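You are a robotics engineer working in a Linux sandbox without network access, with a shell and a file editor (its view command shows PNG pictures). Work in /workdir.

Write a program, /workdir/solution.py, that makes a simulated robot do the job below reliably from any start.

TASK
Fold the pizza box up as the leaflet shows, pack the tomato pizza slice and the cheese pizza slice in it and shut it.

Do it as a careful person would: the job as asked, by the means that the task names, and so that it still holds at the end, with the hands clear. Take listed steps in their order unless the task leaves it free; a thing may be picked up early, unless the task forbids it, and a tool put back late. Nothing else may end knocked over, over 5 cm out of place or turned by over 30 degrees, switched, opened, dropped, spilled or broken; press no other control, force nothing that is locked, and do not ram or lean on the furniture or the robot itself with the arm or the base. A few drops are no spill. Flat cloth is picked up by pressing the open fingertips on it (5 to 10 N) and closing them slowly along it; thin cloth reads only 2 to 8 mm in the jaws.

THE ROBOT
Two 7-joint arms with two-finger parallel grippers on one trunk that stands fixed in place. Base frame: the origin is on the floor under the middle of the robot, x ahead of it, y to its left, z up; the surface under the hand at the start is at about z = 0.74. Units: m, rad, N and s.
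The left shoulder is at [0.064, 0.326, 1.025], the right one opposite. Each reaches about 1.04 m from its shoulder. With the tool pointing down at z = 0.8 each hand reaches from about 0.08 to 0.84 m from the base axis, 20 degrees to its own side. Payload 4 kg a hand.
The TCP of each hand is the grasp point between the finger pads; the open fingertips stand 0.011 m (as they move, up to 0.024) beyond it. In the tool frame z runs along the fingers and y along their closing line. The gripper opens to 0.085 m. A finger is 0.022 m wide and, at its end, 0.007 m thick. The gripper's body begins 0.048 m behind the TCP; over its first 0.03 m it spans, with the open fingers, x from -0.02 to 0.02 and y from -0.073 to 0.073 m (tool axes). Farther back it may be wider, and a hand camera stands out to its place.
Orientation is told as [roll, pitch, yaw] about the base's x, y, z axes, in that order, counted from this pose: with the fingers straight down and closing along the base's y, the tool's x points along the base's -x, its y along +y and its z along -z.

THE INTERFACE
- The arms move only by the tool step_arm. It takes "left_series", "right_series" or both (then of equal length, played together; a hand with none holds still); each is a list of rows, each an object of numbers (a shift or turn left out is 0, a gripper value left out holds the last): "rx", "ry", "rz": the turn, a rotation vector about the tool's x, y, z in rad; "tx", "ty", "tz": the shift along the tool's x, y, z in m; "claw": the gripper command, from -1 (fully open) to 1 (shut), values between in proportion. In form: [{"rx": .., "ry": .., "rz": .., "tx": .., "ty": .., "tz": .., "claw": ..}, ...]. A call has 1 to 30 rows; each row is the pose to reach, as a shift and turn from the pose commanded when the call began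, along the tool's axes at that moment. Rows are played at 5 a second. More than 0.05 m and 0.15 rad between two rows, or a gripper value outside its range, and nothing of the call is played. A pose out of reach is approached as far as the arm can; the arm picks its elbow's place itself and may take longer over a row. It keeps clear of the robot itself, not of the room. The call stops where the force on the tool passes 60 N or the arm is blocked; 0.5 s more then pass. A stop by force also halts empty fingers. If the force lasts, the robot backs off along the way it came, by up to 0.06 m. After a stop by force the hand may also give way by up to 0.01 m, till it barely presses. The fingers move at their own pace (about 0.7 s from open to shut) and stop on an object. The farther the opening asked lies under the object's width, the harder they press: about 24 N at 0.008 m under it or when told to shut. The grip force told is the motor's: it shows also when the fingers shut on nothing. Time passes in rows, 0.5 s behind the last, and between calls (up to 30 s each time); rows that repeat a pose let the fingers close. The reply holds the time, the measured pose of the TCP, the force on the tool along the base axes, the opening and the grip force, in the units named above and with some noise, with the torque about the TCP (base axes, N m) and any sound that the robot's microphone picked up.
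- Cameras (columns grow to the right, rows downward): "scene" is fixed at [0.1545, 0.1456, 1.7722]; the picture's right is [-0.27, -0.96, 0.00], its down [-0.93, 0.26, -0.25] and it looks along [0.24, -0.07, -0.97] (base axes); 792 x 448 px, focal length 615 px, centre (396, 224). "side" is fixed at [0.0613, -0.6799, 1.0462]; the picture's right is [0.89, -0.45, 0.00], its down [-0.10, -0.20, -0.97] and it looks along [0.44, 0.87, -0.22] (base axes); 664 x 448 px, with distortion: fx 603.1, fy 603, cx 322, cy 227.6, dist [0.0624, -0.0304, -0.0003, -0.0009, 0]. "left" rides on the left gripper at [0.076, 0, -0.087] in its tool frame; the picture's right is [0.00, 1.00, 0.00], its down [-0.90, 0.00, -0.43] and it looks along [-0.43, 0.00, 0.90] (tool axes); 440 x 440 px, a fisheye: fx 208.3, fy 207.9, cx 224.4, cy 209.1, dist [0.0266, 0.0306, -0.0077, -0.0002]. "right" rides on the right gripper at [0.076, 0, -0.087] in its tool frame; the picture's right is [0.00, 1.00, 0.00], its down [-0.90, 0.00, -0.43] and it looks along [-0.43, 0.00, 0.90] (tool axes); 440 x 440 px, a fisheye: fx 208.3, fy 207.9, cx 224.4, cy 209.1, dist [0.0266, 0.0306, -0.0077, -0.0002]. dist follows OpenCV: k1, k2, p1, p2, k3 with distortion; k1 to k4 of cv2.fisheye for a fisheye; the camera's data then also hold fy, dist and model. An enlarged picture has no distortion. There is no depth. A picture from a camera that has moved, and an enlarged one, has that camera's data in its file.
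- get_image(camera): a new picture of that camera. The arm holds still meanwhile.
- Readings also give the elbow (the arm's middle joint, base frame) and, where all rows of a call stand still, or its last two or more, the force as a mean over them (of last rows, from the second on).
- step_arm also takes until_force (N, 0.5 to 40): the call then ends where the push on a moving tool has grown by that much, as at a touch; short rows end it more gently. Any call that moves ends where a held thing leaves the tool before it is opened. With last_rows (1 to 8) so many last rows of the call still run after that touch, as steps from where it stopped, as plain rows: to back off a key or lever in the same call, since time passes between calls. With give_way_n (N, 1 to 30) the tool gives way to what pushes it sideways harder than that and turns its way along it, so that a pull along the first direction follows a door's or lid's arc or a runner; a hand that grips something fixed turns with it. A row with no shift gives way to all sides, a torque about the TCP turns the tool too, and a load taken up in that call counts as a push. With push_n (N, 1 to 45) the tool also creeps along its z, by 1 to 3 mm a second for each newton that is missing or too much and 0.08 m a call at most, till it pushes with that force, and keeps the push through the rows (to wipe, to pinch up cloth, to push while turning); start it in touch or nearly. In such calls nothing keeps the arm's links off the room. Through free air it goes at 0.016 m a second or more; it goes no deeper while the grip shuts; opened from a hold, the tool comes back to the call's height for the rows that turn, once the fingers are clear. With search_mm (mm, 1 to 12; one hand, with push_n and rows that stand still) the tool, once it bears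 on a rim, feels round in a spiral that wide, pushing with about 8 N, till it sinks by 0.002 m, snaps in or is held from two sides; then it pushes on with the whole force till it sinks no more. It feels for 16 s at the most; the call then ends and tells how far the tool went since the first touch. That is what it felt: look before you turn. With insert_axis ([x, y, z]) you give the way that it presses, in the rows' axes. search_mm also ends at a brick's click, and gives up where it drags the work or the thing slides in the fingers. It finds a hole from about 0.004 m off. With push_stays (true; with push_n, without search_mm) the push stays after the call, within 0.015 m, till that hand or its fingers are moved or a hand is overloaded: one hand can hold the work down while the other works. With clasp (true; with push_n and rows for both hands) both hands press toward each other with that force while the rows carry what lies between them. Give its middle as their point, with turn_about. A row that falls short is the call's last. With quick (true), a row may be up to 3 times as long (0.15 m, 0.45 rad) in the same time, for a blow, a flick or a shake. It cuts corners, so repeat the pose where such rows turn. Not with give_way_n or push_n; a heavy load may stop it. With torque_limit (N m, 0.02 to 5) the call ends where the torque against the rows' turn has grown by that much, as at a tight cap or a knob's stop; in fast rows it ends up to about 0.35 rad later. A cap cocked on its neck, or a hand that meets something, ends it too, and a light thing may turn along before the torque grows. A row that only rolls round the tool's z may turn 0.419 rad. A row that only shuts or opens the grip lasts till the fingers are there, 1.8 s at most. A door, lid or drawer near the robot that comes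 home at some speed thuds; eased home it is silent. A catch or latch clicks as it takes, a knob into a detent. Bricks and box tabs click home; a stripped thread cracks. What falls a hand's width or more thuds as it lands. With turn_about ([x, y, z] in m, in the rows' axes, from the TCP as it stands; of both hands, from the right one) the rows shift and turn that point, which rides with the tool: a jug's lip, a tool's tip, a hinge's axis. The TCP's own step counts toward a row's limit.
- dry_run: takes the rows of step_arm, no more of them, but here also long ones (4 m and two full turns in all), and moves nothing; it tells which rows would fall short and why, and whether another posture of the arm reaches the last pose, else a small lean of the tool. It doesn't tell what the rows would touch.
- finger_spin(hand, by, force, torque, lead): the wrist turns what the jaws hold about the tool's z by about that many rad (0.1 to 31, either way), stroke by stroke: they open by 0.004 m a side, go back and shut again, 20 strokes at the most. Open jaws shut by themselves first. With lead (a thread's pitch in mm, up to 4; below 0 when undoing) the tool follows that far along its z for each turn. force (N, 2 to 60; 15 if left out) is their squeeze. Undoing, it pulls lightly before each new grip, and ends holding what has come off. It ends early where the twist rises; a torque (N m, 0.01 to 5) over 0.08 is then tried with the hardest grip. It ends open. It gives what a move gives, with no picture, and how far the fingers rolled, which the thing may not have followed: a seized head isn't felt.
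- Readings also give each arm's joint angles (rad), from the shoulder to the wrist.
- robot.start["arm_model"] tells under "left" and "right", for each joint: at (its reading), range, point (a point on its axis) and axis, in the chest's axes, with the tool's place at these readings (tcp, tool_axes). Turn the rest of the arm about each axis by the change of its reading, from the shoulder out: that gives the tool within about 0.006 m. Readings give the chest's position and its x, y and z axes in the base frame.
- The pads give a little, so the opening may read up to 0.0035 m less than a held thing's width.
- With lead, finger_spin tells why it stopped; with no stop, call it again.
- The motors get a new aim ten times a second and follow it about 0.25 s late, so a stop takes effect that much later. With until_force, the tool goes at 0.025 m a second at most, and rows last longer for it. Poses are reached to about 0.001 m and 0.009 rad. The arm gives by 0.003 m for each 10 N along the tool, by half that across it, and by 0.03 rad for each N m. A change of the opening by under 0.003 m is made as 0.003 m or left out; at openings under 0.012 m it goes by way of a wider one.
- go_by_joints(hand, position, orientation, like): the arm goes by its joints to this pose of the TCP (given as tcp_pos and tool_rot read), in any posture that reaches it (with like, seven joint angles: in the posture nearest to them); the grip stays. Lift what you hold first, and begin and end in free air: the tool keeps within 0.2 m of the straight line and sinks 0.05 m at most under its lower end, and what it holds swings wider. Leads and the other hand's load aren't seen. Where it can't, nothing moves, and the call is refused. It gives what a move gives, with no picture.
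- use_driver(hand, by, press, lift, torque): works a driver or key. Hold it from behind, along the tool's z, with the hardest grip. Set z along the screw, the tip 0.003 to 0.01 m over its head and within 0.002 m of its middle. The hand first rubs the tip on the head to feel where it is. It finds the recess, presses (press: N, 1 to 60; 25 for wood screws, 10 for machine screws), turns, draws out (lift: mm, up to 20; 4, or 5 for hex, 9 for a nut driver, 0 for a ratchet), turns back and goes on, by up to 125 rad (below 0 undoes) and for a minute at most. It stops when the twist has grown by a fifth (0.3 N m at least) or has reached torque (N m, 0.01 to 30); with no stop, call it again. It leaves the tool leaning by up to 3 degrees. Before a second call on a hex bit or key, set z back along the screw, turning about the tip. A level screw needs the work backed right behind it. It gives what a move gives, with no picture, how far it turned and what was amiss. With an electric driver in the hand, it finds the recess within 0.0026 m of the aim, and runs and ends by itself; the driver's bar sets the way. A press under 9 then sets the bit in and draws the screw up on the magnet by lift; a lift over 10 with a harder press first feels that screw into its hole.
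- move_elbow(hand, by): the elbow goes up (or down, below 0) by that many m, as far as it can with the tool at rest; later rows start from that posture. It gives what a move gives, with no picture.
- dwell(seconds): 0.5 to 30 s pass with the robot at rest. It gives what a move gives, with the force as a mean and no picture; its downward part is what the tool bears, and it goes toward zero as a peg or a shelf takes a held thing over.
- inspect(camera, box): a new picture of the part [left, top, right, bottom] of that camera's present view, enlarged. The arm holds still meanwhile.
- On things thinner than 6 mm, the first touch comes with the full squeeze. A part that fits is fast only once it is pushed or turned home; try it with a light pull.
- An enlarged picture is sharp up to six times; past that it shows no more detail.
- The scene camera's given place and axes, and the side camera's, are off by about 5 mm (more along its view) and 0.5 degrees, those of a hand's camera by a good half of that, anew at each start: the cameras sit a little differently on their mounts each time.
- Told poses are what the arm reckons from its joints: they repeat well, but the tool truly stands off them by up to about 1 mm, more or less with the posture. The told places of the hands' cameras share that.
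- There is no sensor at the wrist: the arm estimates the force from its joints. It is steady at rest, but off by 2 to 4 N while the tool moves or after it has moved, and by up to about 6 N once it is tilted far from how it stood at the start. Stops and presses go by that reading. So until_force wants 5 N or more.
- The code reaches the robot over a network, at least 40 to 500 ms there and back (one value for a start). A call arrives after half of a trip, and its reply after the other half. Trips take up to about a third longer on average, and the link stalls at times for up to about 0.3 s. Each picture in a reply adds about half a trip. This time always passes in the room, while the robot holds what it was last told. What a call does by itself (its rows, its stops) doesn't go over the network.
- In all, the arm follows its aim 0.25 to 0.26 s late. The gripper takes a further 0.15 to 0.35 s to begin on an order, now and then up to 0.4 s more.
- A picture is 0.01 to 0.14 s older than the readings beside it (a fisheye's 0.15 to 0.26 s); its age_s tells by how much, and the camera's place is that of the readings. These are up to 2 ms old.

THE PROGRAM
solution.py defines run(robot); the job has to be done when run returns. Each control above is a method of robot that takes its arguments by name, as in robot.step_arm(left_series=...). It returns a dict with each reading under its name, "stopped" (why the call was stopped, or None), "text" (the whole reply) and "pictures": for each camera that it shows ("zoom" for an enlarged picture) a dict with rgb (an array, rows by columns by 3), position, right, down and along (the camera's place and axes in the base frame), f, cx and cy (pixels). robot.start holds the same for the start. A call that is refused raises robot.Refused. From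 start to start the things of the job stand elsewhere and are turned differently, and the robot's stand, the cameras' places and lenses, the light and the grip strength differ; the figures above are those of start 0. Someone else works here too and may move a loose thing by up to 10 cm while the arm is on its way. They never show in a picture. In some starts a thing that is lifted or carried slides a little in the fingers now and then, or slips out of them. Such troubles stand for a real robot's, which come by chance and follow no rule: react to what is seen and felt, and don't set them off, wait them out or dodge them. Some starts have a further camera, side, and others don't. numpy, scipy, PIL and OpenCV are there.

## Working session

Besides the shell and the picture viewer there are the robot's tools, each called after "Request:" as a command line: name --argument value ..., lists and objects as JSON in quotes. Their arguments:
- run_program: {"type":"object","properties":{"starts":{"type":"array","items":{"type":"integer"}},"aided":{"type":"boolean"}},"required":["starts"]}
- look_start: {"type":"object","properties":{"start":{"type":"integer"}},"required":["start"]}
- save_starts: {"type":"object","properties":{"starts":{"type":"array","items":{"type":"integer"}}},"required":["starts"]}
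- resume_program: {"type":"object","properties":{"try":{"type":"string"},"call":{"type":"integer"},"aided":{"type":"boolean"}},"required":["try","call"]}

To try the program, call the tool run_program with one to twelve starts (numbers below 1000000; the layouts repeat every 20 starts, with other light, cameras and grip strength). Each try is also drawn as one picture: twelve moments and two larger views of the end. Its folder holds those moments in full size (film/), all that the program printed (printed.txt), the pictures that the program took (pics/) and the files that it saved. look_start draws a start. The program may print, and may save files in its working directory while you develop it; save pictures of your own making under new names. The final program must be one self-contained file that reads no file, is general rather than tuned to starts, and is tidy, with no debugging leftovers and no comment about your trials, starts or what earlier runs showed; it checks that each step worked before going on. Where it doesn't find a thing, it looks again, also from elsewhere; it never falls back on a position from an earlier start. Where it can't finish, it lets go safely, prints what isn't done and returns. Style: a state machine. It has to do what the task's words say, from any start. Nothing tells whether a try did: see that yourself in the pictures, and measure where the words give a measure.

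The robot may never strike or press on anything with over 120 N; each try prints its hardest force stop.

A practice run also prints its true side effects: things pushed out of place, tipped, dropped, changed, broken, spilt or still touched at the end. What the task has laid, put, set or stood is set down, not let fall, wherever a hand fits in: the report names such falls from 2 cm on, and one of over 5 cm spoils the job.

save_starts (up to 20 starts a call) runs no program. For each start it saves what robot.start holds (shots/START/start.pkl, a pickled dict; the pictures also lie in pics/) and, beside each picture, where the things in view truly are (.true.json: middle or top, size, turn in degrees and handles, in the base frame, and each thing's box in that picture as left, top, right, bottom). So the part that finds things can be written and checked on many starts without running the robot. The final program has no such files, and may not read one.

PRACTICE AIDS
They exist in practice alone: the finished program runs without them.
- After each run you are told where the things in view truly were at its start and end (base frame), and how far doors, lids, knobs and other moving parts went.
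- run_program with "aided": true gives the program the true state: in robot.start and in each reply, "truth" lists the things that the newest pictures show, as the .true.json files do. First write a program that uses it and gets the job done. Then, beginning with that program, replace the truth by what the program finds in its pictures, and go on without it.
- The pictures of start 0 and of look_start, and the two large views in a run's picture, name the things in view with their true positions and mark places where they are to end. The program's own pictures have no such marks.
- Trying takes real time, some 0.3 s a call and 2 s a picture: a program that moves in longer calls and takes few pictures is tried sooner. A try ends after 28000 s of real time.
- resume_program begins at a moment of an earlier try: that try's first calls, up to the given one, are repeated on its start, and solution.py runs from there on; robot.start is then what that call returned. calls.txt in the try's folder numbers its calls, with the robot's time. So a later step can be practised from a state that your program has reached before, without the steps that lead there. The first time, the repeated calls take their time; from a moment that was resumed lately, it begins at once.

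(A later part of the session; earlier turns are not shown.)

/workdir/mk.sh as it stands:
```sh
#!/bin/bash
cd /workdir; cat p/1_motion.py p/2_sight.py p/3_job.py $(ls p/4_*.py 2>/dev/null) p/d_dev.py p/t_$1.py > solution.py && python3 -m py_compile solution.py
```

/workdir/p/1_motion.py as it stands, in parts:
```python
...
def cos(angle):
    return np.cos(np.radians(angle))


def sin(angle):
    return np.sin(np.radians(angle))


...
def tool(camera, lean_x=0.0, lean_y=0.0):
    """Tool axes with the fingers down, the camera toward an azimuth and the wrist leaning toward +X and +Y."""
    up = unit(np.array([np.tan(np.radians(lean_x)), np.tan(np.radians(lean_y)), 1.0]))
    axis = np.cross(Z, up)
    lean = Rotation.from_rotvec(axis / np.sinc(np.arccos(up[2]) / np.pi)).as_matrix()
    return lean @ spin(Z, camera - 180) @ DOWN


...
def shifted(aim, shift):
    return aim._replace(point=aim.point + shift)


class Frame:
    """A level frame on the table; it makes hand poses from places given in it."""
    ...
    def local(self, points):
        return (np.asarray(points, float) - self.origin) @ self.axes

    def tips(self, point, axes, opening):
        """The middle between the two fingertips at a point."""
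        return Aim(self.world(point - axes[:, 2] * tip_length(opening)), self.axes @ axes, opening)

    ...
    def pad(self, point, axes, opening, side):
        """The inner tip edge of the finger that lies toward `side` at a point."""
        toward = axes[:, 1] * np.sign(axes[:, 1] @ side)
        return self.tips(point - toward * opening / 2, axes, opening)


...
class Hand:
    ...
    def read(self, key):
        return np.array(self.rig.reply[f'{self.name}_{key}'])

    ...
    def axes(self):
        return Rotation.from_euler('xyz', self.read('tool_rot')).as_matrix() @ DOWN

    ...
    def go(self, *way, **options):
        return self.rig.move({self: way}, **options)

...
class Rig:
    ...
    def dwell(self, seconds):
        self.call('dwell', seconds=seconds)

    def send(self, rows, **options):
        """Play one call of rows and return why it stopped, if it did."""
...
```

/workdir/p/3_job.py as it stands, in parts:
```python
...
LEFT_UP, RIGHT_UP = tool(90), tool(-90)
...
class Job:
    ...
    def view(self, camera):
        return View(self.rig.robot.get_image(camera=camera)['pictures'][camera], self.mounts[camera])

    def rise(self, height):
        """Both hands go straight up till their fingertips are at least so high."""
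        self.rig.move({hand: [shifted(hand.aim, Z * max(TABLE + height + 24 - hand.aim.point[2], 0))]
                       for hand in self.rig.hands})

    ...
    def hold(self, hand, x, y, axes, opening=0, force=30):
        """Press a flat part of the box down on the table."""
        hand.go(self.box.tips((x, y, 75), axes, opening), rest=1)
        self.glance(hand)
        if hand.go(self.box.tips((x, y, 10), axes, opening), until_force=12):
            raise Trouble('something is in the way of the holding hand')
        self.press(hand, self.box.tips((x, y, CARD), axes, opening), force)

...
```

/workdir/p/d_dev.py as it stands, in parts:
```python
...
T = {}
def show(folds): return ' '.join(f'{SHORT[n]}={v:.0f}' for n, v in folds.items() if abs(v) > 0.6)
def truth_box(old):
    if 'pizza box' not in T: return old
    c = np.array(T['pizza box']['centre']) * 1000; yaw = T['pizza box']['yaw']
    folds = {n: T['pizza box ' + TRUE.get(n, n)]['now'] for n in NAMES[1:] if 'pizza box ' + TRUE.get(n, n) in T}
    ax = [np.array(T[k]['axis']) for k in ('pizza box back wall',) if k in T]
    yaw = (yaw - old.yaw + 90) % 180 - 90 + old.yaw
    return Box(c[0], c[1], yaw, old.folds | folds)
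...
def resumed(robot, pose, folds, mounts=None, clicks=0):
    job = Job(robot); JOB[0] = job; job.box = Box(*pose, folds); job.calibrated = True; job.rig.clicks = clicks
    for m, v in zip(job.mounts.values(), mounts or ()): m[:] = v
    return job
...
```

```bash
cd /workdir; grep -h "lift\|drag\|best" runs/045_start{20,24,26,29}/printed.txt | sed 's/ \+/ /g' | cut -c1-200
```

```text
 drag asked [-29.4 -1.4 -0.4] got [-22.4 -1.9 0. ]
 best [390. 175. -14.] 1.7243832292674497 now 5.224000598825436
 drag asked [-7. 0.8 -0.4] got [-6.5 1. -0.1]
 best [390. 175. -14.] 1.781274646092494 now 1.820959210196468
 lift left [-0.4 -0.1 -0.2] F[ 1. -0. 0.] wedge [7.9 1.2 2.6] F[16. 0. -1.] 36: [5.6 1.1 2.2] F[12. 2. -1.] 48: [4.9 0.8 2.4] F[11. 1. 0.] box [-3.4 3. ] fS=17
 lift right [0.7 0.2 0.3] F[-1. -1. 1.] wedge [-9.5 0.2 1.2] F[-11. -4. 2.] 36: [ 0.1 0.2 -0.4] F[ 1. -4. 0.] 48: [ 0.4 0.1 -0.1] F[-0. -2. 2.] box [3.2 0.4] nS=4
 lift right [-0.3 0.6 0.3] F[-1. -2. 1.] wedge [-8.7 0.4 1.3] F[-11. -1. 2.] 36: [-7.1 -0. -1.8] F[-8. -3. 0.] 48: [-5.7 -0. -0.8] F[-7. -2. 1.] box [ 3.4 -0.5] nS=19
 lift right [-0.4 -0.7 -0.1] F[ 0. -3. -0.] wedge [ 0.2 -10.9 0.6] F[ 2. -19. 8.] 36: [ 0.2 -9.7 1.1] F[ 1. -17. 10.] box [-0.2 0.8] in=9
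 lift left [-1.3 -0.1 0.7] F[ 2. 1. -0.] wedge [9.2 0.6 3.1] F[17. 1. -0.] 36: [6.6 0.8 3. ] F[12. 2. -1.] 48: [5.8 0.6 3.1] F[11. 1. 0.] box [-2.1 14.7] top=87 fW=18
 lift right [ 0.2 -1.1 1.4] F[-1. -2. 0.] wedge [-11.6 -0.1 0.8] F[-14. -6. 4.] 36: [-9.9 -0.5 -3.2] F[-10. -4. -2.] 48: [ 0.2 -0.7 0.8] F[-2. -2. 1.] box [ 3.1 12.6] top=87 nW=10
 lift left [-1. 0.1 0. ] F[ 1. -1. 0.] wedge [ 0.2 11.7 1.3] F[ 2. 19. 3.] 36: [-0.3 8.5 3.1] F[ 3. 14. 4.] 48: [-0.1 6.9 3.6] F[ 1. 12. 5.] box [ 0. 12.4] top=87 flap=20
 drag asked [-41.7 27.6 -27. ] got [-25.1 21.8 -16.5]
 best [425. 170. 0.] 0.032583275749084734 now 1.385287024534975
 lift left [-0.2 0.1 0.6] F[-1. -0. -2.] wedge [10.9 1.9 2.4] F[15. -1. -1.] 36: [7.6 2. 2.8] F[11. 1. 2.] 48: [6.9 2. 2.5] F[10. 1. 2.] box [-1.2 2.1] fS=19
 lift right [ 0.4 0.4 -0.8] F[ 2. -1. -2.] wedge [-8.9 1.8 1.1] F[-13. -2. 4.] 36: [-7.3 0.8 -2.2] F[-9. -2. -0.] 48: [-7. 0.8 -1.5] F[-8. -1. 1.] box [4.6 0.1] nS=15
 lift right [-0.2 0.7 1. ] F[-0. 1. 2.] wedge [ 0.4 -11.2 0.9] F[ 0. -16. 5.] 36: [ 0.5 -8.8 2.9] F[ -0. -12. 7.] box [0.3 0.4] in=10
 lift left [-0.5 -0. 0.4] F[-1. -1. -1.] wedge [10.7 1. 2.6] F[16. 1. -1.] 36: [7.2 1.3 2.8] F[11. 1. 0.] 48: [6.3 1.1 3.2] F[9. 1. 3.] box [-0.5 15.4] in=87 fW=20
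 lift right [-0.3 -0.7 0.6] F[ 3. -1. -1.] wedge [-11.9 0.4 1.1] F[-12. -1. 4.] 36: [-10.4 0. -3. ] F[-9. -2. -2.] 48: [-9.8 0. -1.4] F[-9. -2. -0.] box [ 3.6 12.7] nW=14
 lift left [-0.3 0.7 -0.3] F[-2. 0. -1.] wedge [ 0.7 12.1 0.9] F[ 0. 21. 1.] 36: [0.3 9.4 2.4] F[-1. 14. 5.] 48: [0.3 7.4 3.2] F[-2. 14. 8.] box [ 0.5 12.5] in=87 flap=20
 drag asked [95.1 19.9 1. ] got [74.1 17.4 0.2]
 best [425. 175. 0.] 0.03143085476677172 now 13.091037542747234
 drag asked [21.1 2.4 0.7] got [17. 1.9 -0.4]
 best [425. 175. 0.] 0.03143085476677172 now 0.03577908101140151
 lift left [0.4 1.1 0.1] F[-0. -1. 2.] wedge [11. 2.3 2.8] F[17. -2. 2.] 36: [7.8 2.4 2.9] F[11. 1. 2.] 48: [6.5 2.3 3.2] F[11. 2. 4.] box [-0.7 3.5] fS=20
 lift right [-0.4 0.5 0.3] F[ 0. 1. -0.] wedge [-9.5 1.6 1.2] F[-10. -1. 4.] 36: [-0. 0.5 0.2] F[1. 1. 0.] 48: [-0.4 0.2 -0. ] F[1. 1. 0.] box [4.2 0.1] 
 lift right [ 0.1 -0. 0.2] F[ 1. 1. -0.] wedge [-8.2 1.6 1.4] F[-10. -1. 4.] 36: [0.3 0.3 0.5] F[ 0. 0. -0.] 48: [-0.4 0.8 0.1] F[1. 0. 0.] box [4.2 0.1] nS=4
 lift right [-0.5 0.7 -0.1] F[ 2. 1. -1.] wedge [-7.7 1.4 1.3] F[-9. -1. 5.] 36: [-6.3 1.1 -2.6] F[-7. 2. 0.] 48: [-5.6 1.1 -1.5] F[-6. 2. 1.] box [5.2 0.1] nS=18
 lift right [-0.3 -0.2 -0.3] F[ 1. -0. -1.] wedge [ 1. -11. 0.8] F[ -1. -15. 6.] 36: [ 1.5 -9.1 2.1] F[ -1. -12. 8.] box [0.7 1.3] in=10
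 lift left [-0.9 -0.4 -0.1] F[-0. -1. 2.] wedge [10.9 0.1 3. ] F[18. 0. 0.] 36: [7.7 0.3 2.8] F[14. 2. 2.] 48: [6.8 0.4 3. ] F[9. 1. 3.] box [-0.9 15.4] top=86 fW=20
 lift right [-0.7 -0.7 0.3] F[-0. 2. 0.] wedge [-11.5 0.6 1.3] F[-11. -1. 3.] 36: [-10.3 -0.5 -3.3] F[-10. 1. -2.] 48: [-9.2 -0.2 -1.1] F[-9. 2. 0.] box [ 3.7 12.1] top=86 in=93 nW=13
 lift left [-0.2 0.5 -0.2] F[1. 0. 3.] wedge [ 0.4 12.6 0.9] F[ 2. 20. 3.] 36: [0.5 9.3 2.4] F[-1. 15. 6.] 48: [0.4 7.5 3.2] F[-1. 13. 9.] box [ 0.5 13.5] top=86 in=93 flap=21
 drag asked [ 4.6 -18.5 -0.9] got [ 4.1 -17.9 -0.5]
 best [415. 165. -2.] 0.06829047065836909 now 0.122329273718777
 lift left [-0.6 0.6 0.5] F[ 0. -1. 0.] wedge [9.4 2.2 2.8] F[15. -1. 0.] 36: [6.9 2.4 2.5] F[11. -0. 1.] 48: [6. 2.4 3. ] F[ 9. -0. 2.] box [-1.7 1.4] fS=17
 lift right [-0.6 -0.5 0.3] F[ 1. 1. -0.] wedge [-9.6 1.3 1.4] F[-11. -2. 5.] 36: [-0.3 0.2 0.8] F[-1. -2. -1.] 48: [-0.3 0.1 0.3] F[ 0. 1. -1.] box [ 3.5 -0.2] 
 lift right [-0.8 0. 0.4] F[ 1. 0. -0.] wedge [-7.9 0.8 1.6] F[-11. -1. 3.] 36: [-0.3 -0.5 -0.1] F[-0. 0. -1.] 48: [-0.5 -0.2 -0.1] F[-1. -2. -0.] box [ 4.5 -0.2] 
 lift right [-0.5 0.3 -0.1] F[ 1. -0. 0.] wedge [-7.7 0.5 1.8] F[-8. -1. 6.] 36: [-0.3 0.1 -0.3] F[ 0. -0. -1.] 48: [-0.4 0.4 -0.1] F[ 0. -1. -2.] box [ 4.5 -0.2] 
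 lift right [-0.7 -0.3 -0.3] F[-0. 1. -0.] wedge [-9.3 1.5 1.8] F[-10. -1. 4.] 36: [-0.2 0.2 -0.1] F[-0. -1. -2.] 48: [ 0. 0.4 -0.4] F[-1. 1. 0.] box [ 3.8 -0.9] 
 lift right [-0.6 0.8 0.2] F[1. 0. 0.] wedge [-7.8 1.1 1.8] F[-8. -1. 5.] 36: [-0.1 -0. -0.8] F[-1. 0. 0.] 48: [-0.5 -0.2 -0.5] F[ 1. -1. -0.] box [ 4.8 -0.9] 
 lift right [-0.7 0.1 0. ] F[ 1. -0. -0.] wedge [-7.6 1.3 1.6] F[-8. -1. 5.] 36: [ 0.1 -0.3 -0.1] F[-1. -0. -1.] 48: [-0.3 0.3 -0.3] F[ 0. 0. -0.] box [ 4.8 -0.9] 
 lift right [-0.9 0. -0.6] F[-1. 1. 0.] wedge [-9.7 1.6 1.5] F[-10. -2. 5.] 36: [-0.1 0.3 -0.2] F[-0. 1. -1.] 48: [-0.3 -0.1 -0.3] F[ 0. -1. -1.] box [ 4.2 -0.6] 
 lift right [-0.9 0.1 -0.1] F[ 0. 0. -1.] wedge [-7.7 1.5 1.8] F[-8. -2. 5.] 36: [-0.1 0.2 -0.2] F[ 1. -2. -1.] 48: [ 0.1 0.5 -0.8] F[ 1. 1. -2.] box [ 4.2 -1.6] 
 lift right [-0.6 0.2 -0.9] F[ 1. -1. 0.] wedge [-7.6 1.8 1.8] F[-9. -1. 5.] 36: [-0.5 0.4 -0.5] F[ 0. -1. -2.] 48: [-0.1 0.2 -0.7] F[-0. -1. -0.] box [ 4.2 -1.6] 
 lift right [-0.3 0.3 -0.9] F[0. 1. 1.] wedge [-8.9 1.6 1.5] F[-11. -1. 6.] 36: [-0.7 -0.1 -0.5] F[ 1. 0. -2.] 48: [-0.1 -0.2 -0.8] F[-0. -1. -0.] box [ 4.5 -1.4] 
 lift right [-0.2 -0.3 -0.1] F[ 1. 1. -1.] wedge [-7.2 1.4 1.7] F[-9. -1. 6.] 36: [-0.1 0.3 -0.9] F[ 2. -1. -1.] 48: [-0.3 -0. -0.3] F[ 1. -0. -1.] box [ 4.5 -1.4] 
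 lift right [-0.4 0.3 -1. ] F[ 1. -1. 0.] wedge [-7. 1.5 1.7] F[-8. -1. 6.] 36: [-0.4 0.2 -0.8] F[ 1. 2. -1.] 48: [-0.5 0.1 -1.5] F[ 0. -1. -2.] box [ 5.5 -1.4] 
```

View /workdir/runs/045_start27/film.png

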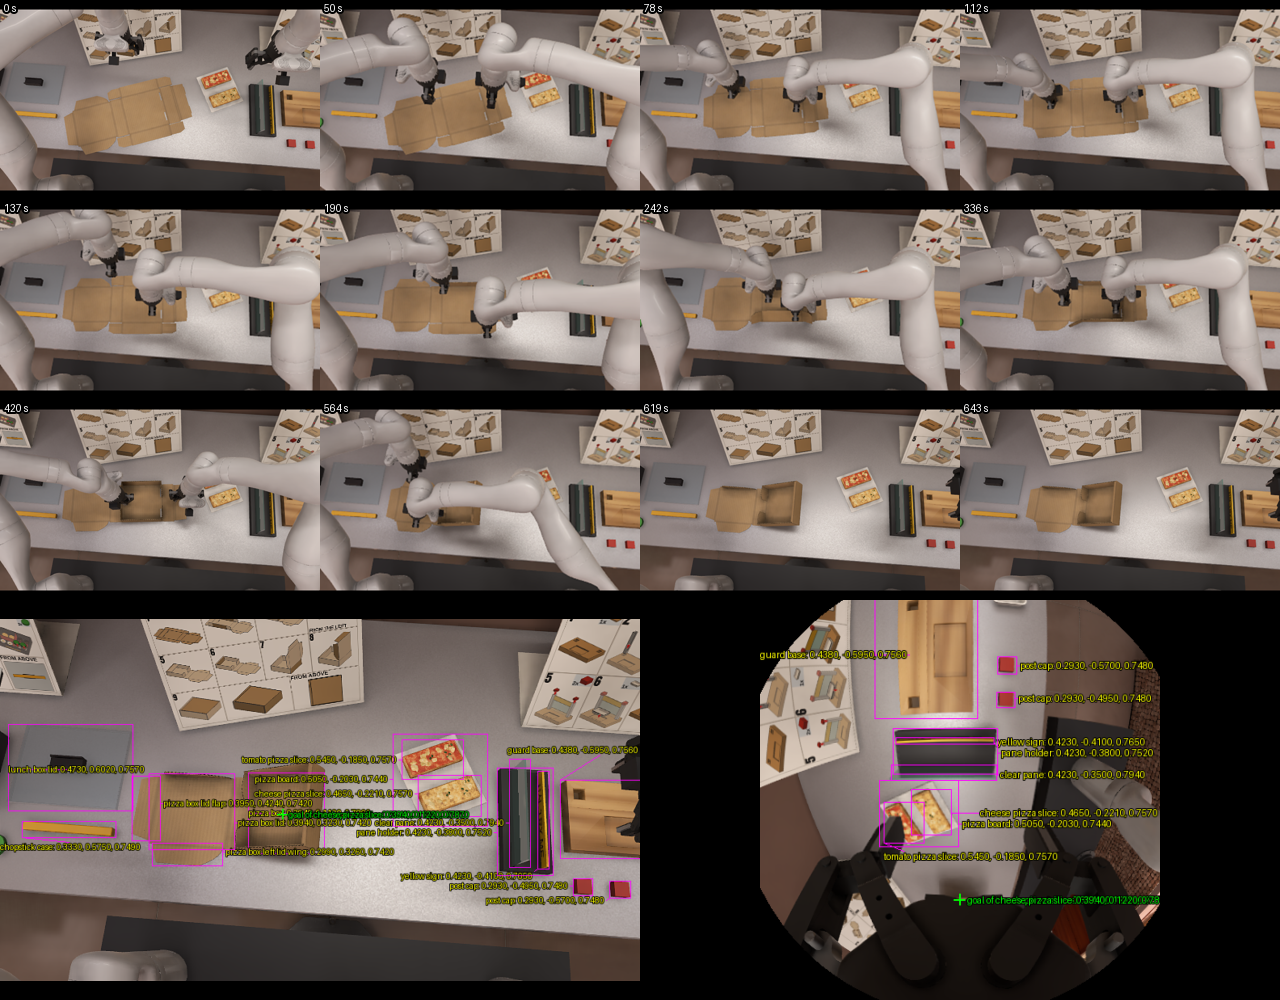

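```bash
cd /workdir && head -12 runs/045_start29/printed.txt | cut -c1-220; sed -n 48,75p runs/045_start29/calls.txt | cut -c1-150; grep -h "lift right" runs/045_start{27,28,30,31}/printed.txt | sed 's/ \+/ /g' | cut -c1-200
```

```text
[44s] FIND 0.98 at [410.4 183.5  -1.1] err [-0.6 -0.5 -0.1] | true  | off  clicks 0
   mounts [-0.9  0.3 -2.8 -0.4  0.2 -0.8  0.9 -2.1  0. ] [ 4.1 -0.6  1.8  0.1  0.3 -0.5 -0.9  2.1 -0. ] [-0.9  1.6  4.8 -0.1 -0.1 -0.4 -0.   0.  -0. ]
   glance 0.50 [-0.2  0.9 -0.1] true-est [0.6 0.5 0.1]
   press left depth 4.5 F [-2.2  0.  10.8] give [0.3 0.  5.1]
   glance 0.58 [-0.7  0.3  0. ] true-est [0.6 0.5 0.1]
   press right depth 7.5 F [-2.4 -3.5 11.5] give [0.1 0.2 7.4]
   drag asked [  4.6 -18.5  -0.9] got [  4.1 -17.9  -0.5]
[79s] PLACE 0.96 at [414.6 165.6  -1.5] err [-0.4  0.6  0.5] | true  | off  clicks 0
   best [415. 165.  -2.] 0.06829047065836909 now 0.122329273718777
   glance 0.56 [ 0.2  0.3 -0.1] true-est [ 0.4 -0.6 -0.5]
   press right depth 16.9 F [-5.8 -7.4 28.2] give [ 0.2  0.6 16.7]
   lift left [-0.6  0.6  0.5] F[ 0. -1.  0.] wedge [9.4 2.2 2.8] F[15. -1.  0.] 36: [6.9 2.4 2.5] F[11. -0.  1.] 48: [6.  2.4 3. ] F[ 9. -0.  2.] box [-1.7  1.4] fS=17
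48 85.4 s get_image
49 88.7 s step_arm
50 90.4 s step_arm
51 91.4 s step_arm
52 93.5 s step_arm
53 94.5 s step_arm
54 96.7 s step_arm
55 99.5 s step_arm
56 101.0 s step_arm
57 102.6 s step_arm
58 102.6 s get_image
59 103.9 s step_arm
60 105.6 s step_arm
61 112.2 s step_arm
62 124.8 s dwell
63 126.7 s step_arm
64 128.5 s step_arm
65 129.9 s step_arm
66 129.9 s get_image
67 130.1 s get_image
68 131.9 s step_arm
69 133.1 s step_arm
70 133.1 s get_image
71 136.4 s step_arm
72 138.2 s step_arm
73 138.9 s step_arm
74 140.3 s step_arm
75 141.4 s step_arm
 lift right [-0.8 0.5 -0.4] F[-0. 2. -2.] wedge [-9.7 1.1 0.5] F[-11. 2. 1.] 36: [ 0. 0.1 -0. ] F[ 0. 0. -1.] 48: [0. 0.4 0.1] F[-1. 1. -1.] box [ 3.4 -0.4] nS=5
 lift right [-0. -0.1 0.6] F[-1. 2. -0.] wedge [-8.5 1. 0.5] F[-10. 1. 4.] 36: [-6.1 0.7 -1.1] F[-8. 2. -0.] 48: [-5.2 0.6 -1.1] F[-6. -0. -1.] box [ 4.4 -0.5] nS=20
 lift right [ 0.1 0.1 -0.1] F[-1. 2. -0.] wedge [ 0.7 -11.8 0. ] F[ -2. -15. 3.] 36: [ 0.6 -7.6 3.4] F[ -3. -15. 9.] box [0.9 0.4] in=13
 lift right [-0.5 -0.2 0.5] F[-1. 1. 1.] wedge [-9.4 1.2 1.2] F[-12. -1. 4.] 36: [-0.2 -0.4 0.5] F[-1. 1. 0.] 48: [ 0.1 -0.2 0.9] F[-1. 1. 1.] box [4. 0.3] 
 lift right [-0.3 0.4 0.3] F[-0. 1. 0.] wedge [-8. 1. 1.1] F[-11. -1. 4.] 36: [0.2 0.2 0.4] F[-0. 1. -0.] 48: [ 0.6 -0. 0.4] F[-2. 0. 1.] box [ 4. -0.7] 
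 lift right [0.2 0.1 0.6] F[ 0. -0. 0.] wedge [-7.6 1.6 1.2] F[-11. -2. 5.] 36: [0.6 0.5 0.5] F[-1. 2. -0.] 48: [-0.3 0.4 0.1] F[-0. -1. -1.] box [ 4. -0.7] 
 lift right [-0.1 0.3 0. ] F[-1. 2. 1.] wedge [-9.7 1.4 1.2] F[-12. -3. 5.] 36: [-0.2 0.3 -0.3] F[-0. 1. -0.] 48: [ 0. -0.4 -0.3] F[-0. 1. 0.] box [3.3 0. ] 
 lift right [ 0. 0.5 -0.2] F[-0. 0. 1.] wedge [-8.3 1.1 1. ] F[-12. -1. 5.] 36: [ 0.2 0.6 -0.4] F[-0. 0. -0.] 48: [ 0.2 0.4 -0.3] F[-1. 1. -1.] box [ 4.2 -1. ] 
 lift right [ 0.3 0.1 -0.8] F[-0. 0. 3.] wedge [-7.7 1. 1.2] F[-11. -2. 5.] 36: [ 0.2 -0.3 -0.3] F[-0. 1. -0.] 48: [-0.1 0.2 -0.8] F[-0. 1. 0.] box [ 4.2 -1. ] 
 lift right [ 0.1 0.4 -0.3] F[-1. 1. 3.] wedge [-9.3 1.8 1. ] F[-13. -1. 6.] 36: [ 0.1 0.3 -0.6] F[0. 1. 0.] 48: [-0. -0.1 -0.2] F[-1. 0. 0.] box [ 3.9 -0. ] 
 lift right [-0.3 -0.2 -0.6] F[-1. 1. 2.] wedge [-8.2 1.2 1.2] F[-11. -1. 4.] 36: [ 0.3 0.5 -0.6] F[-0. 0. 1.] 48: [ 0.3 0.5 -0.5] F[-1. 1. 1.] box [ 3.9 -1. ] 
 lift right [-0.2 0.6 -0.2] F[-0. 0. 1.] wedge [-7.7 1.3 1. ] F[-11. -2. 6.] 36: [ 0.7 0.2 -0.7] F[1. 1. 1.] 48: [ 0.4 -0.2 -0.3] F[-0. 1. 1.] box [ 4.9 -1. ] nS=2
 lift right [ 0.3 0.7 -0.5] F[0. 0. 2.] wedge [-9.6 1.7 0.8] F[-13. -2. 6.] 36: [-8.1 1.2 -3. ] F[-10. 0. -0.] 48: [ 0. -0.1 -1.1] F[-0. 1. -0.] box [ 4.4 -0.8] nS=9
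 lift right [-0.2 0.1 0.7] F[ 0. -1. 0.] wedge [ 0.3 -11.2 0.4] F[ -2. -16. 9.] 36: [ 0.6 -8.7 2.1] F[ -2. -13. 9.] box [0.2 0.8] in=10
 lift right [-1.4 1.5 1.3] F[-0. 1. 1.] wedge [-11.5 1.6 1. ] F[-13. -4. 5.] 36: [-1.1 0.9 0.7] F[1. 1. 1.] 48: [-0.9 1.2 1.1] F[-1. 1. 0.] box [ 0.3 11.7] top=85 in=94 nW=4
 lift right [-0.8 1.2 0.8] F[-1. 1. 1.] wedge [-11.2 1.5 1.1] F[-12. -3. 4.] 36: [-10. 1.7 -1. ] F[-11. -0. 0.] 48: [-8. 2.1 -0. ] F[-9. -1. 2.] box [ 0.3 12.7] top=85 in=94 nW=19
 lift right [-0.1 -0. 0.5] F[-1. 1. 2.] wedge [-9.1 1.5 2.1] F[-12. -0. 8.] 36: [-8.1 0.9 -2.4] F[-9. -0. -1.] 48: [-7.4 0.8 -1.1] F[-10. -1. 1.] box [ 4.1 -0.5] nS=14
 lift right [-0.1 0.1 -0.5] F[1. 2. 1.] wedge [ 0.5 -11.9 1.1] F[ -3. -17. 10.] 36: [ 0.5 -9.9 2.3] F[ -1. -15. 9.] box [-0.1 0.1] in=11
 lift right [-0.4 -0.6 0.5] F[-1. 2. 1.] wedge [-11.3 0.3 1.7] F[-12. 1. 6.] 36: [-10.8 -0.1 -2.9] F[-11. 1. -0.] 48: [-9.8 -0. -0.9] F[-11. 0. 1.] box [ 2.2 11.2] top=84 nW=14
 lift right [-0.6 -0.2 0.3] F[ 0. 1. -2.] wedge [-10. 1.6 1.5] F[-12. -1. 3.] 36: [-8.2 0.4 -1.6] F[-9. 1. -2.] 48: [-0.3 0.2 0.2] F[ 1. 1. -2.] box [ 3.3 -0.7] nS=8
 lift right [-0.3 0.9 0. ] F[ 2. 1. -1.] wedge [ 0.6 -10.7 0.9] F[ -1. -15. 6.] 36: [ 0.7 -9.3 1.6] F[ -1. -15. 8.] box [-0.4 0.9] in=10
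 lift right [-0.9 0.9 0.8] F[1. 1. 0.] wedge [-12.5 1.8 1.3] F[-12. -3. 2.] 36: [-11.6 1.6 -1.4] F[-10. 1. -2.] 48: [-10. 1.6 0.2] F[-12. -2. 1.] box [ 0.8 12.3] top=86 in=93 nW=16
```

```bash
cd /workdir && cat > p/t_b.py <<'E'
def run(robot):
    job = resumed(robot, (414.5, 166.5, -1.2), {'far side': 87, 'far front ear': -14, 'far back ear': -14})
    L, R = job.left, job.right
    job.rise(60); job.view('scene'); job.box = truth_box(job.box); print(job.box.pose)
    job.hold(L, 40, 50, tool(90))
    base = L.aim
    def st(h): return f'g{h.give @ job.box.axes} F{(h.read("wrist_force") @ job.box.axes).round()}'
    def trial(lean, depth, z, place=50, opening=50):
        job.view('scene'); job.box = b = truth_box(job.box); out = -X
        def finger(reach, z): return b.pad(Y * place + out * (81.5 + reach) + Z * z, tool(-90, -lean, 0), opening, out)
        R.go(finger(54, 8)); R.go(finger(53, z), finger(48 - depth, z), step=4, rest=1)
        s = f'lean {lean} depth {depth} z {z}: wedge {st(R)}'
        for dz in (4, 8):
            R.go(finger(48 - depth, dz), step=3, rest=1); job.view('scene'); t = truth_box(b)
            s += f' | {dz}: {st(R)} a={t.folds["near side"]:.1f}'
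        R.go(finger(54, 8)); job.view('scene'); t = truth_box(b)
        print(s, 'box', b.local(t.origin)[0].round(1), f'rest {t.folds["near side"]:.1f}', 'L', st(L))
    R.go(job.box.tips((-110, 50, 75), tool(-90, -6), 50))
    trial(6, 14.5, -1.8)
    L.go(shifted(base, -X * 12), step=4, rest=2); print('braced', st(L))
    for a in ((6, 14.5, -1.8), (6, 20, -1.8), (6, 14.5, -4), (6, 14.5, 0), (2, 14.5, -1.8), (10, 14.5, -1.8), (14, 14.5, -1.8), (10, 20, -1.8), (6, 24, -1.8)):
        trial(*a)
E
./mk.sh b
```

```text
(no output)
```

Request:
resume_program --try "045_start29" --call 68 --aided true

```text
start 29: the program ran to its end; ended at 220 s after 101 calls; force stops 0; side effects: carry is still touched; picture: runs/046_start29/film.png
truly, at the start (base frame, m): pizza box middle [0.411, 0.184, 0.741], turned -1.0 degrees; tomato pizza slice middle [0.434, -0.14, 0.757], turned -23.0 degrees; pizza box inside top [0.411, 0.185, 0.743], turned -1.0 degrees; cheese pizza slice middle [0.515, -0.174, 0.757], turned -23.0 degrees; clear pane middle [0.423, -0.3, 0.794], turned 0.0 degrees; pizza box right back ear middle [0.519, 0.291, 0.741], turned to 0.0 degrees (shut 90.0, open 0.0); pizza box back wall middle [0.414, 0.294, 0.741], turned to -0.0 degrees (shut 90.0, open 0.0); pizza box right side middle [0.517, 0.181, 0.741], turned to 0.0 degrees (shut 90.0, open 0.0); pizza board middle [0.475, -0.157, 0.744], turned -113.0 degrees; pizza box right lid wing middle [0.512, 0.401, 0.741], turned to 0.0 degrees (shut 90.0, open 0.0); pizza box lid middle [0.416, 0.4, 0.741], turned to -0.0 degrees (shut 90.0, open 0.0); pizza box left back ear middle [0.308, 0.297, 0.741], turned to 0.0 degrees (shut 90.0, open 0.0); pizza box right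 front ear middle [0.513, 0.069, 0.741], turned to -0.0 degrees (shut 90.0, open 0.0); pizza box left side middle [0.305, 0.186, 0.741], turned to 0.0 degrees (shut 90.0, open 0.0); pizza box front wall middle [0.408, 0.073, 0.741], turned to -0.0 degrees (shut 90.0, open 0.0); pizza box inner wall middle [0.407, 0.019, 0.741], turned to 0.0 degrees (shut 90.0, open 0.0)
truly, at the end (base frame, m): pizza box middle [0.416, 0.166, 0.741], turned -2.0 degrees; tomato pizza slice middle [0.434, -0.14, 0.757], turned -23.0 degrees; pizza box inside top [0.416, 0.168, 0.743], turned -2.0 degrees; cheese pizza slice middle [0.515, -0.174, 0.757], turned -23.0 degrees; pizza box left side middle [0.311, 0.17, 0.742], turned to 0.3 degrees (shut 90.0, open 0.0); pizza box right side middle [0.499, 0.163, 0.766], turned to 87.3 degrees (shut 90.0, open 0.0); pizza box left back ear middle [0.315, 0.28, 0.742], turned to 0.0 degrees (shut 90.0, open 0.0); pizza box back wall middle [0.42, 0.277, 0.742], turned to 0.3 degrees (shut 90.0, open 0.0); pizza box right back ear middle [0.509, 0.273, 0.765], turned to -13.4 degrees (shut 90.0, open 0.0); pizza box front wall middle [0.412, 0.056, 0.742], turned to 0.4 degrees (shut 90.0, open 0.0); pizza box left front ear middle [0.307, 0.058, 0.742], turned to 0.3 degrees (shut 90.0, open 0.0); pizza box right front ear middle [0.502, 0.052, 0.765], turned to -13.5 degrees (shut 90.0, open 0.0); pizza box left lid wing middle [0.329, 0.389, 0.742], turned to 0.3 degrees (shut 90.0, open 0.0); pizza box lid middle [0.424, 0.383, 0.742], turned to -0.4 degrees (shut 90.0, open 0.0); pizza box right lid wing middle [0.52, 0.382, 0.742], turned to 0.5 degrees (shut 90.0, open 0.0); pizza box wall top middle [0.411, 0.028, 0.742], turned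 to -0.0 degrees (shut 90.0, open 0.0)
truly, parts that move: pizza box right back ear turns from 90 (shut) to 0 (open) degrees: 0 at the start, -29.3 to 0 on the way, -13.4 at the end; pizza box back wall turns from 90 (shut) to 0 (open) degrees: -0 at the start, -0.1 to 0.3 on the way, 0.3 at the end; pizza box right side turns from 90 (shut) to 0 (open) degrees: 0 at the start, 0 to 147.1 on the way, 87.3 at the end; pizza box right lid wing turns from 90 (shut) to 0 (open) degrees: 0 at the start, 0 to 0.6 on the way, 0.5 at the end; pizza box lid turns from 90 (shut) to 0 (open) degrees: -0 at the start, -0.4 to 0.1 on the way, -0.4 at the end; pizza box left back ear turns from 90 (shut) to 0 (open) degrees: 0 at the start, 0 to 0.1 on the way, 0 at the end; pizza box right front ear turns from 90 (shut) to 0 (open) degrees: -0 at the start, -29.4 to -0 on the way, -13.5 at the end; pizza box left side turns from 90 (shut) to 0 (open) degrees: 0 at the start, 0 to 8.1 on the way, 0.3 at the end
[413. 168.  -2.]
   glance 0.67 [-1.3  3.4 -0.2] true-est [ 0.  0. -0.]
   press left depth 13.2 F [-5.1  3.9 29.3] give [-0.   0.3 13.4]
lean 6 depth 14.5 z -1.8: wedge g[-9.8  1.4  1.5] F[-11.  -2.   5.] | 4: g[-8.7  1.1 -1.4] F[-10.  -1.  -0.] a=3.1 | 8: g[-8.1  0.7 -1.9] F[-10.  -1.  -1.] a=7.4 box 4.0 rest 0.2 L g[ 3.2 -0.5 13.7] F[-0.  1. 28.]
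braced g[ 9.2 -0.6 13.4] F[ 9.  3. 27.]
lean 6 depth 14.5 z -1.8: wedge g[-11.8   1.6   1.3] F[-13.  -3.   5.] | 4: g[-12.    1.6  -2.5] F[-13.  -1.  -0.] a=2.3 | 8: g[-11.8   1.3  -2.2] F[-12.  -1.  -2.] a=7.5 box -1.0 rest 0.3 L g[ 9.  -0.6 13.4] F[ 9.  3. 27.]
lean 6 depth 20 z -1.8: wedge g[-16.2   1.8   0.9] F[-17.  -2.   4.] | 4: g[-16.1   1.8  -2.6] F[-17.  -1.  -1.] a=2.9 | 8: g[-15.6   1.9  -2.8] F[-16.  -1.  -1.] a=7.3 box 0.0 rest 0.2 L g[ 9.  -0.6 13.4] F[ 9.  3. 28.]
lean 6 depth 14.5 z -4: wedge g[-11.4   2.3   3.4] F[-12.  -2.   8.] | 4: g[-11.3   2.2  -2.2] F[-12.   1.  -1.] a=2.7 | 8: g[-11.2   2.3  -1.4] F[-11.   0.  -2.] a=8.1 box 0.0 rest 0.1 L g[ 8.8 -0.6 13.4] F[ 8.  3. 28.]
lean 6 depth 14.5 z 0: wedge g[-11.2   1.   -0.4] F[-12.  -2.   3.] | 4: g[-11.4   1.1  -2.7] F[-13.  -0.  -1.] a=2.0 | 8: g[-11.    1.   -2.4] F[-12.  -0.  -2.] a=7.2 box 0.0 rest 0.4 L g[ 8.7 -0.6 13.6] F[ 8.  3. 28.]
   STOP  stopped in row 3 (right hand): the held thing left the tool; the commanded pose is now the measured one
lean 2 depth 14.5 z -1.8: wedge g[-12.9   1.7   1.7] F[-14.  -3.   5.] | 4: g[ 0.6 -0.1 -0.8] F[-1.  0.  0.] a=-0.0 | 8: g[-0.3  0.1  0. ] F[ 0.  2. -1.] a=-0.0 box 2.0 rest -0.0 L g[ 8.5 -0.6 13.6] F[ 5.  2. 28.]
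lean 10 depth 14.5 z -1.8: wedge g[-11.9   1.4   2.1] F[-14.  -2.   6.] | 4: g[-12.1   1.4  -2.1] F[-13.   0.  -0.] a=2.1 | 8: g[-11.6   1.3  -2.1] F[-12.   1.  -2.] a=6.8 box 0.0 rest 0.4 L g[ 8.6 -0.7 13.6] F[ 5.  2. 29.]
lean 14 depth 14.5 z -1.8: wedge g[-11.8   1.3   2.5] F[-14.  -2.   6.] | 4: g[-11.7   1.3  -2.3] F[-12.   0.  -1.] a=1.7 | 8: g[-11.4   1.3  -2.6] F[-12.   0.  -2.] a=6.0 box 0.0 rest 0.5 L g[ 8.5 -0.7 13.6] F[ 5.  2. 29.]
lean 10 depth 20 z -1.8: wedge g[-16.6   1.6   1.6] F[-18.  -3.   6.] | 4: g[-16.3   1.7  -2.1] F[-18.   1.  -1.] a=3.1 | 8: g[-15.8   1.7  -2.7] F[-17.  -3.  -1.] a=6.8 box 0.0 rest 0.4 L g[ 9.  -0.7 13.6] F[ 7.  2. 28.]
lean 6 depth 24 z -1.8: wedge g[-19.5   1.8   0.7] F[-21.  -4.   6.] | 4: g[-17.    2.   -2.6] F[-18.  -2.  -1.] a=2.5 | 8: g[-16.7   1.9  -2.5] F[-17.  -0.  -1.] a=7.4 box 3.0 rest 0.3 L g[ 9.  -0.9 13.5] F[ 8.  1. 29.]
```

```bash
cd /workdir && cat > p/t_b.py <<'E'
def run(robot):
    job = resumed(robot, (414.5, 166.5, -1.2), {'far side': 87, 'far front ear': -14, 'far back ear': -14})
    L, R = job.left, job.right
    job.rise(60); job.view('scene'); job.box = truth_box(job.box); print(job.box.pose)
    job.hold(L, 40, 50, tool(90))
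    base = L.aim
    def trial(lean, depth, z, place=50, opening=50, step=4):
        b = job.box; out = -X
        def finger(reach, z): return b.pad(Y * place + out * (81.5 + reach) + Z * z, tool(-90, -lean, 0), opening, out)
        R.go(finger(54, 8), finger(53, z)); R.go(finger(48 - depth, z), step=4)
        eff = np.degrees(np.arcsin((R.axes[:, 2] @ b.axes)[0]))
        R.go(*[finger((49 - depth) * cos(t), 45 * sin(t) - 2) for t in range(step, 13, step)], rest=1)
        g = (R.give @ b.axes)[0]
        return f'{"Y" if g < -3 else "n"}({eff:.1f},{g:.0f})'
    R.go(job.box.tips((-110, 50, 75), tool(-90, -6), 50))
    L.go(shifted(base, -X * 10), step=4, rest=2)
    for lean in (3, 5, 7, 9, 12, 15, 18):
        job.view('scene'); job.box = truth_box(job.box)
        print('lean', lean, [trial(lean, d, -1.8) for d in (7, 10, 13, 16, 20)], 'z0', trial(lean, 14, 0), 'z-4', trial(lean, 14, -4), 'slow', trial(lean, 14, -1.8, step=1), job.box.pose, show(job.box.folds))
E
./mk.sh b
```

```text
(no output)
```

Request:
resume_program --try "045_start29" --call 68 --aided true

```text
start 29: the program ran to its end; ended at 401 s after 198 calls; force stops 0; side effects: carry is still touched; carry left side is still touched; picture: runs/047_start29/film.png
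truly, at the start (base frame, m): pizza box middle [0.411, 0.184, 0.741], turned -1.0 degrees; tomato pizza slice middle [0.434, -0.14, 0.757], turned -23.0 degrees; pizza box inside top [0.411, 0.185, 0.743], turned -1.0 degrees; cheese pizza slice middle [0.515, -0.174, 0.757], turned -23.0 degrees; clear pane middle [0.423, -0.3, 0.794], turned 0.0 degrees; pizza box right back ear middle [0.519, 0.291, 0.741], turned to 0.0 degrees (shut 90.0, open 0.0); pizza box back wall middle [0.414, 0.294, 0.741], turned to -0.0 degrees (shut 90.0, open 0.0); pizza box right side middle [0.517, 0.181, 0.741], turned to 0.0 degrees (shut 90.0, open 0.0); pizza board middle [0.475, -0.157, 0.744], turned -113.0 degrees; pizza box right lid wing middle [0.512, 0.401, 0.741], turned to 0.0 degrees (shut 90.0, open 0.0); pizza box lid middle [0.416, 0.4, 0.741], turned to -0.0 degrees (shut 90.0, open 0.0); pizza box left back ear middle [0.308, 0.297, 0.741], turned to 0.0 degrees (shut 90.0, open 0.0); pizza box right front ear middle [0.513, 0.069, 0.741], turned to -0.0 degrees (shut 90.0, open 0.0); pizza box left side middle [0.305, 0.186, 0.741], turned to 0.0 degrees (shut 90.0, open 0.0); pizza box front wall middle [0.408, 0.073, 0.741], turned to -0.0 degrees (shut 90.0, open 0.0); pizza box inner wall middle [0.407, 0.019, 0.741], turned to 0.0 degrees (shut 90.0, open 0.0)
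truly, at the end (base frame, m): pizza box middle [0.421, 0.165, 0.741], turned -2.0 degrees; tomato pizza slice middle [0.434, -0.14, 0.757], turned -23.0 degrees; pizza box inside top [0.421, 0.167, 0.743], turned -2.0 degrees; cheese pizza slice middle [0.515, -0.174, 0.757], turned -23.0 degrees; pizza box left side middle [0.315, 0.168, 0.744], turned to 5.0 degrees (shut 90.0, open 0.0); pizza box left back ear middle [0.319, 0.278, 0.744], turned to 0.0 degrees (shut 90.0, open 0.0); pizza box right side middle [0.504, 0.162, 0.766], turned to 87.2 degrees (shut 90.0, open 0.0); pizza box back wall middle [0.424, 0.276, 0.742], turned to 0.5 degrees (shut 90.0, open 0.0); pizza box right back ear middle [0.513, 0.272, 0.765], turned to -13.3 degrees (shut 90.0, open 0.0); pizza box front wall middle [0.418, 0.054, 0.742], turned to 0.0 degrees (shut 90.0, open 0.0); pizza box left front ear middle [0.312, 0.056, 0.744], turned to 0.1 degrees (shut 90.0, open 0.0); pizza box right front ear middle [0.507, 0.051, 0.765], turned to -13.4 degrees (shut 90.0, open 0.0); pizza box left lid wing middle [0.332, 0.387, 0.742], turned to 0.3 degrees (shut 90.0, open 0.0); pizza box lid middle [0.427, 0.381, 0.742], turned to -0.6 degrees (shut 90.0, open 0.0); pizza box right lid wing middle [0.523, 0.381, 0.742], turned to 0.4 degrees (shut 90.0, open 0.0); pizza box wall top middle [0.417, 0.027, 0.742], turned to -0.0 degrees (shut 90.0, open 0.0)
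truly, parts that move: pizza box right back ear turns from 90 (shut) to 0 (open) degrees: 0 at the start, -13.5 to 0 on the way, -13.3 at the end; pizza box back wall turns from 90 (shut) to 0 (open) degrees: -0 at the start, -0 to 0.5 on the way, 0.5 at the end; pizza box right side turns from 90 (shut) to 0 (open) degrees: 0 at the start, 0 to 87.5 on the way, 87.2 at the end; pizza box right lid wing turns from 90 (shut) to 0 (open) degrees: 0 at the start, 0 to 0.5 on the way, 0.4 at the end; pizza box lid turns from 90 (shut) to 0 (open) degrees: -0 at the start, -0.6 to -0 on the way, -0.6 at the end; pizza box left back ear turns from 90 (shut) to 0 (open) degrees: 0 at the start, 0 to 0.1 on the way, 0 at the end; pizza box right front ear turns from 90 (shut) to 0 (open) degrees: -0 at the start, -13.6 to -0 on the way, -13.4 at the end; pizza box left side turns from 90 (shut) to 0 (open) degrees: 0 at the start, 0 to 7 on the way, 5 at the end
[413. 168.  -2.]
   glance 0.67 [-1.1  3.3 -0.2] true-est [ 0.  0. -0.]
   press left depth 13.6 F [-5.1  4.2 31.5] give [ 0.1  0.2 13.8]
   STOP  stopped in row 4 (right hand): the held thing left the tool; the commanded pose is now the measured one
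   STOP  stopped in row 4 (right hand): the held thing left the tool; the commanded pose is now the measured one
   STOP  stopped in row 4 (right hand): the held thing left the tool; the commanded pose is now the measured one
   STOP  stopped in row 4 (right hand): the held thing left the tool; the commanded pose is now the measured one
   STOP  stopped in row 4 (right hand): the held thing left the tool; the commanded pose is now the measured one
   STOP  stopped in row 4 (right hand): the held thing left the tool; the commanded pose is now the measured one
   STOP  stopped in row 8 (right hand): the held thing left the tool; the commanded pose is now the measured one
lean 3 ['n(2.7,-0)', 'n(2.5,-0)', 'n(2.3,-1)', 'n(2.4,-1)', 'n(1.8,-0)'] z0 Y(2.5,-7) z-4 n(2.4,0) slow Y(2.5,-6) [413. 168.  -2.] fS=88 fFE=-14 fBE=-14
lean 5 ['Y(4.3,-5)', 'Y(4.1,-8)', 'Y(3.9,-10)', 'Y(3.5,-12)', 'Y(3.4,-16)'] z0 Y(4.1,-10) z-4 Y(3.9,-11) slow Y(4.0,-10) [419. 166.  -2.] fS=87 fFE=-14 fBE=-14 nS=6
lean 7 ['Y(6.4,-6)', 'Y(6.2,-8)', 'Y(5.9,-10)', 'Y(5.9,-13)', 'Y(5.2,-16)'] z0 Y(5.8,-11) z-4 Y(5.8,-11) slow Y(5.9,-11) [420. 166.  -2.] fS=87 fFE=-14 fBE=-13 nS=7
lean 9 ['Y(8.4,-5)', 'Y(8.1,-8)', 'Y(7.9,-10)', 'Y(7.8,-13)', 'Y(7.4,-16)'] z0 Y(8.0,-10) z-4 Y(7.8,-10) slow Y(8.0,-10) [420. 166.  -2.] fS=87 fFE=-14 fBE=-13 nS=6
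lean 12 ['Y(11.4,-4)', 'Y(11.1,-7)', 'Y(10.9,-9)', 'Y(10.8,-12)', 'Y(10.3,-15)'] z0 Y(10.9,-10) z-4 Y(10.7,-10) slow Y(10.8,-10) [420. 166.  -2.] fS=87 fFE=-14 fBE=-13 nS=6
lean 15 ['Y(14.3,-5)', 'Y(14.1,-7)', 'Y(13.8,-10)', 'Y(13.7,-12)', 'Y(13.1,-16)'] z0 Y(13.8,-11) z-4 Y(13.7,-11) slow Y(14.0,-11) [421. 165.  -2.] fS=87 fFE=-13 fBE=-13 nS=5
lean 18 ['Y(17.4,-5)', 'Y(17.2,-8)', 'Y(16.9,-10)', 'Y(16.7,-12)', 'Y(16.3,-16)'] z0 Y(17.0,-11) z-4 Y(16.8,-10) slow Y(17.0,-10) [421. 165.  -2.] fS=87 fFE=-13 fBE=-13 nS=5
```

```bash
cd /workdir && grep -h "^\[.*\(BACK\|FAR_WING\|NEAR_WING\|FLAP\) " runs/045_start*/printed.txt | sed -E 's/^\[[0-9]+s\] ([A-Z_]+) ([0-9.]+).* (bw=[0-9]+).*\|.*/\1 \2 \3/' | tr '\n' ';'; echo; grep -n "get_image" runs/045_start28/calls.txt | tail -16 | tr '\n' ';'; echo; awk '$2>845 && $2<880' runs/045_start28/calls.txt | tr '\n' ';'; echo;  awk '$2>715 && $2<750' runs/045_start31/calls.txt | tr '\n' ';'; grep -h mounts runs/045_start{28,31}/printed.txt; grep "^\[" runs/045_start31/printed.txt | tail -5 | cut -c1-150
```

```text
BACK 0.86 bw=34;FAR_WING 0.82 bw=30;NEAR_WING 0.79 bw=30;FLAP 0.78 bw=30;BACK 0.80 bw=34;FAR_WING 0.76 bw=30;NEAR_WING 0.78 bw=30;FLAP 0.76 bw=30;BACK 0.85 bw=34;FAR_WING 0.83 bw=29;NEAR_WING 0.77 bw=29;FLAP 0.74 bw=29;BACK 0.80 bw=34;FAR_WING 0.50 bw=32;FAR_WING 0.21 bw=32;FAR_WING 0.49 bw=32;BACK 0.83 bw=34;FAR_WING 0.82 bw=30;NEAR_WING 0.79 bw=30;FLAP 0.79 bw=30;BACK 0.77 bw=34;FAR_WING 0.81 bw=30;NEAR_WING 0.75 bw=30;FLAP 0.77 bw=30;BACK 0.87 bw=34;FAR_WING 0.84 bw=30;NEAR_WING 0.82 bw=30;FLAP 0.81 bw=30;
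405:405 824.3 s get_image;412:412 834.0 s get_image;413:413 834.1 s get_image;416:416 839.3 s get_image;419:419 843.9 s get_image;421:421 845.5 s get_image;436:436 869.7 s get_image;443:443 879.5 s get_image;444:444 879.7 s get_image;447:447 883.3 s get_image;471:471 936.4 s get_image;472:472 936.5 s get_image;474:474 938.6 s get_image;475:475 938.7 s get_image;477:477 942.1 s get_image;478:478 942.2 s get_image;
420 845.4 s step_arm;421 845.5 s get_image;422 848.0 s step_arm;423 849.0 s step_arm;424 851.0 s step_arm;425 852.5 s step_arm;426 854.9 s step_arm;427 856.7 s step_arm;428 858.9 s step_arm;429 859.6 s step_arm;430 861.0 s step_arm;431 861.8 s step_arm;432 863.8 s step_arm;433 864.6 s step_arm;434 866.0 s step_arm;435 869.6 s step_arm;436 869.7 s get_image;437 871.2 s step_arm;438 873.0 s step_arm;439 875.0 s step_arm;440 876.6 s step_arm;441 878.0 s step_arm;442 879.4 s step_arm;443 879.5 s get_image;444 879.7 s get_image;
336 715.1 s step_arm;337 718.0 s step_arm;338 718.1 s get_image;339 721.0 s step_arm;340 722.3 s step_arm;341 722.4 s get_image;342 723.8 s step_arm;343 723.9 s get_image;344 726.4 s step_arm;345 727.8 s step_arm;346 729.8 s step_arm;347 731.3 s step_arm;348 733.3 s step_arm;349 734.0 s step_arm;350 736.0 s step_arm;351 737.4 s step_arm;352 739.7 s step_arm;353 741.2 s step_arm;354 741.9 s step_arm;355 744.7 s step_arm;356 744.7 s get_image;357 744.8 s get_image;358 746.9 s step_arm;359 749.8 s step_arm;360 749.9 s get_image;   mounts [ 1.9 -0.2 -3.2 -0.   0.   0.   0.2 -0.9  0. ] [ 0.7 -0.6 -3.6  0.3  0.1 -0.2 -0.2  1.   0. ] [-1.   1.3 -0.  -0.5 -0.1  0.3 -0.  -0.  -0. ]
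   mounts [ 0.3  0.3  1.7  0.   0.1  0.  -0.1  1.1 -0. ] [ 0.5 -2.3  0.7 -0.   0.1  0.1  0.1 -1.1 -0. ] [ 0.2 -0.1  2.3  0.2  0.2  0.3  0.  -0.  -0. ]
[673s] FLAP 0.81 at [401.  107.7   3.7] err [ 0.   0.7 -0.3] | true fw=89 top=86 in=93 bw=30 lid=-1 flap=65 fS=90 fFE=90 fBE=87 fW=99 nS=90 nFE=90 nBE
[713s] PACK 0.80 at [401.  107.6   3.7] err [ 0.   0.6 -0.3] | true fw=89 top=86 in=93 bw=30 lid=-1 flap=65 fS=89 fFE=90 fBE=87 fW=99 nS=90 nFE=90 nBE
[745s] PACK 0.80 at [401.1 107.9   3.7] err [ 0.1  0.9 -0.3] | true fw=89 top=86 in=93 bw=30 lid=-1 flap=65 fS=89 fFE=90 fBE=87 fW=99 nS=90 nFE=90 nBE
[786s] PACK 0.81 at [400.9 107.7   3.7] err [-0.1  0.7 -0.3] | true fw=89 top=86 in=93 bw=30 lid=-1 flap=65 fS=89 fFE=90 fBE=87 fW=99 nS=90 nFE=90 nBE
[841s] SHUT 1.00 at [401.9 103.4   3.3] err [ 0.9  0.4 -0.7] | true fw=89 top=86 in=93 bw=90 lid=90 flap=90 fS=89 fFE=90 fBE=90 fW=99 nS=92 nFE=90 nBE
```

```bash
cd /workdir && cat > p/t_b.py <<'E'
def run(robot):
    job = resumed(robot, (415, 132.5, 2), {})
    R = job.right; frame = Frame(445.5, -111.5, -20)
    def st(): return f'w{R.opening:.1f} f{R.read("gripper_force")} F{R.read("wrist_force")}'
    print(job.rig.reply['text'][:900])
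    for o in (56, 52, 49, 46, 43):
        s = job.rig.send({R: [frame.tips((0, 0, 15), RIGHT_UP, o)] * 5}); t = st()
        for k in range(3): job.rig.dwell(0.5); t += ' | ' + st()
        job.rig.dwell(3); t += ' | ' + st()
        print(o, t, s)
    for z in (20, 30, 60):
        s = job.rig.send({R: [frame.tips((0, 0, z), RIGHT_UP, o)] * 2}); job.view('right'); print(z, st(), s, T.get('cheese pizza slice', {}).get('centre'))
E
./mk.sh b
```

```text
(no output)
```

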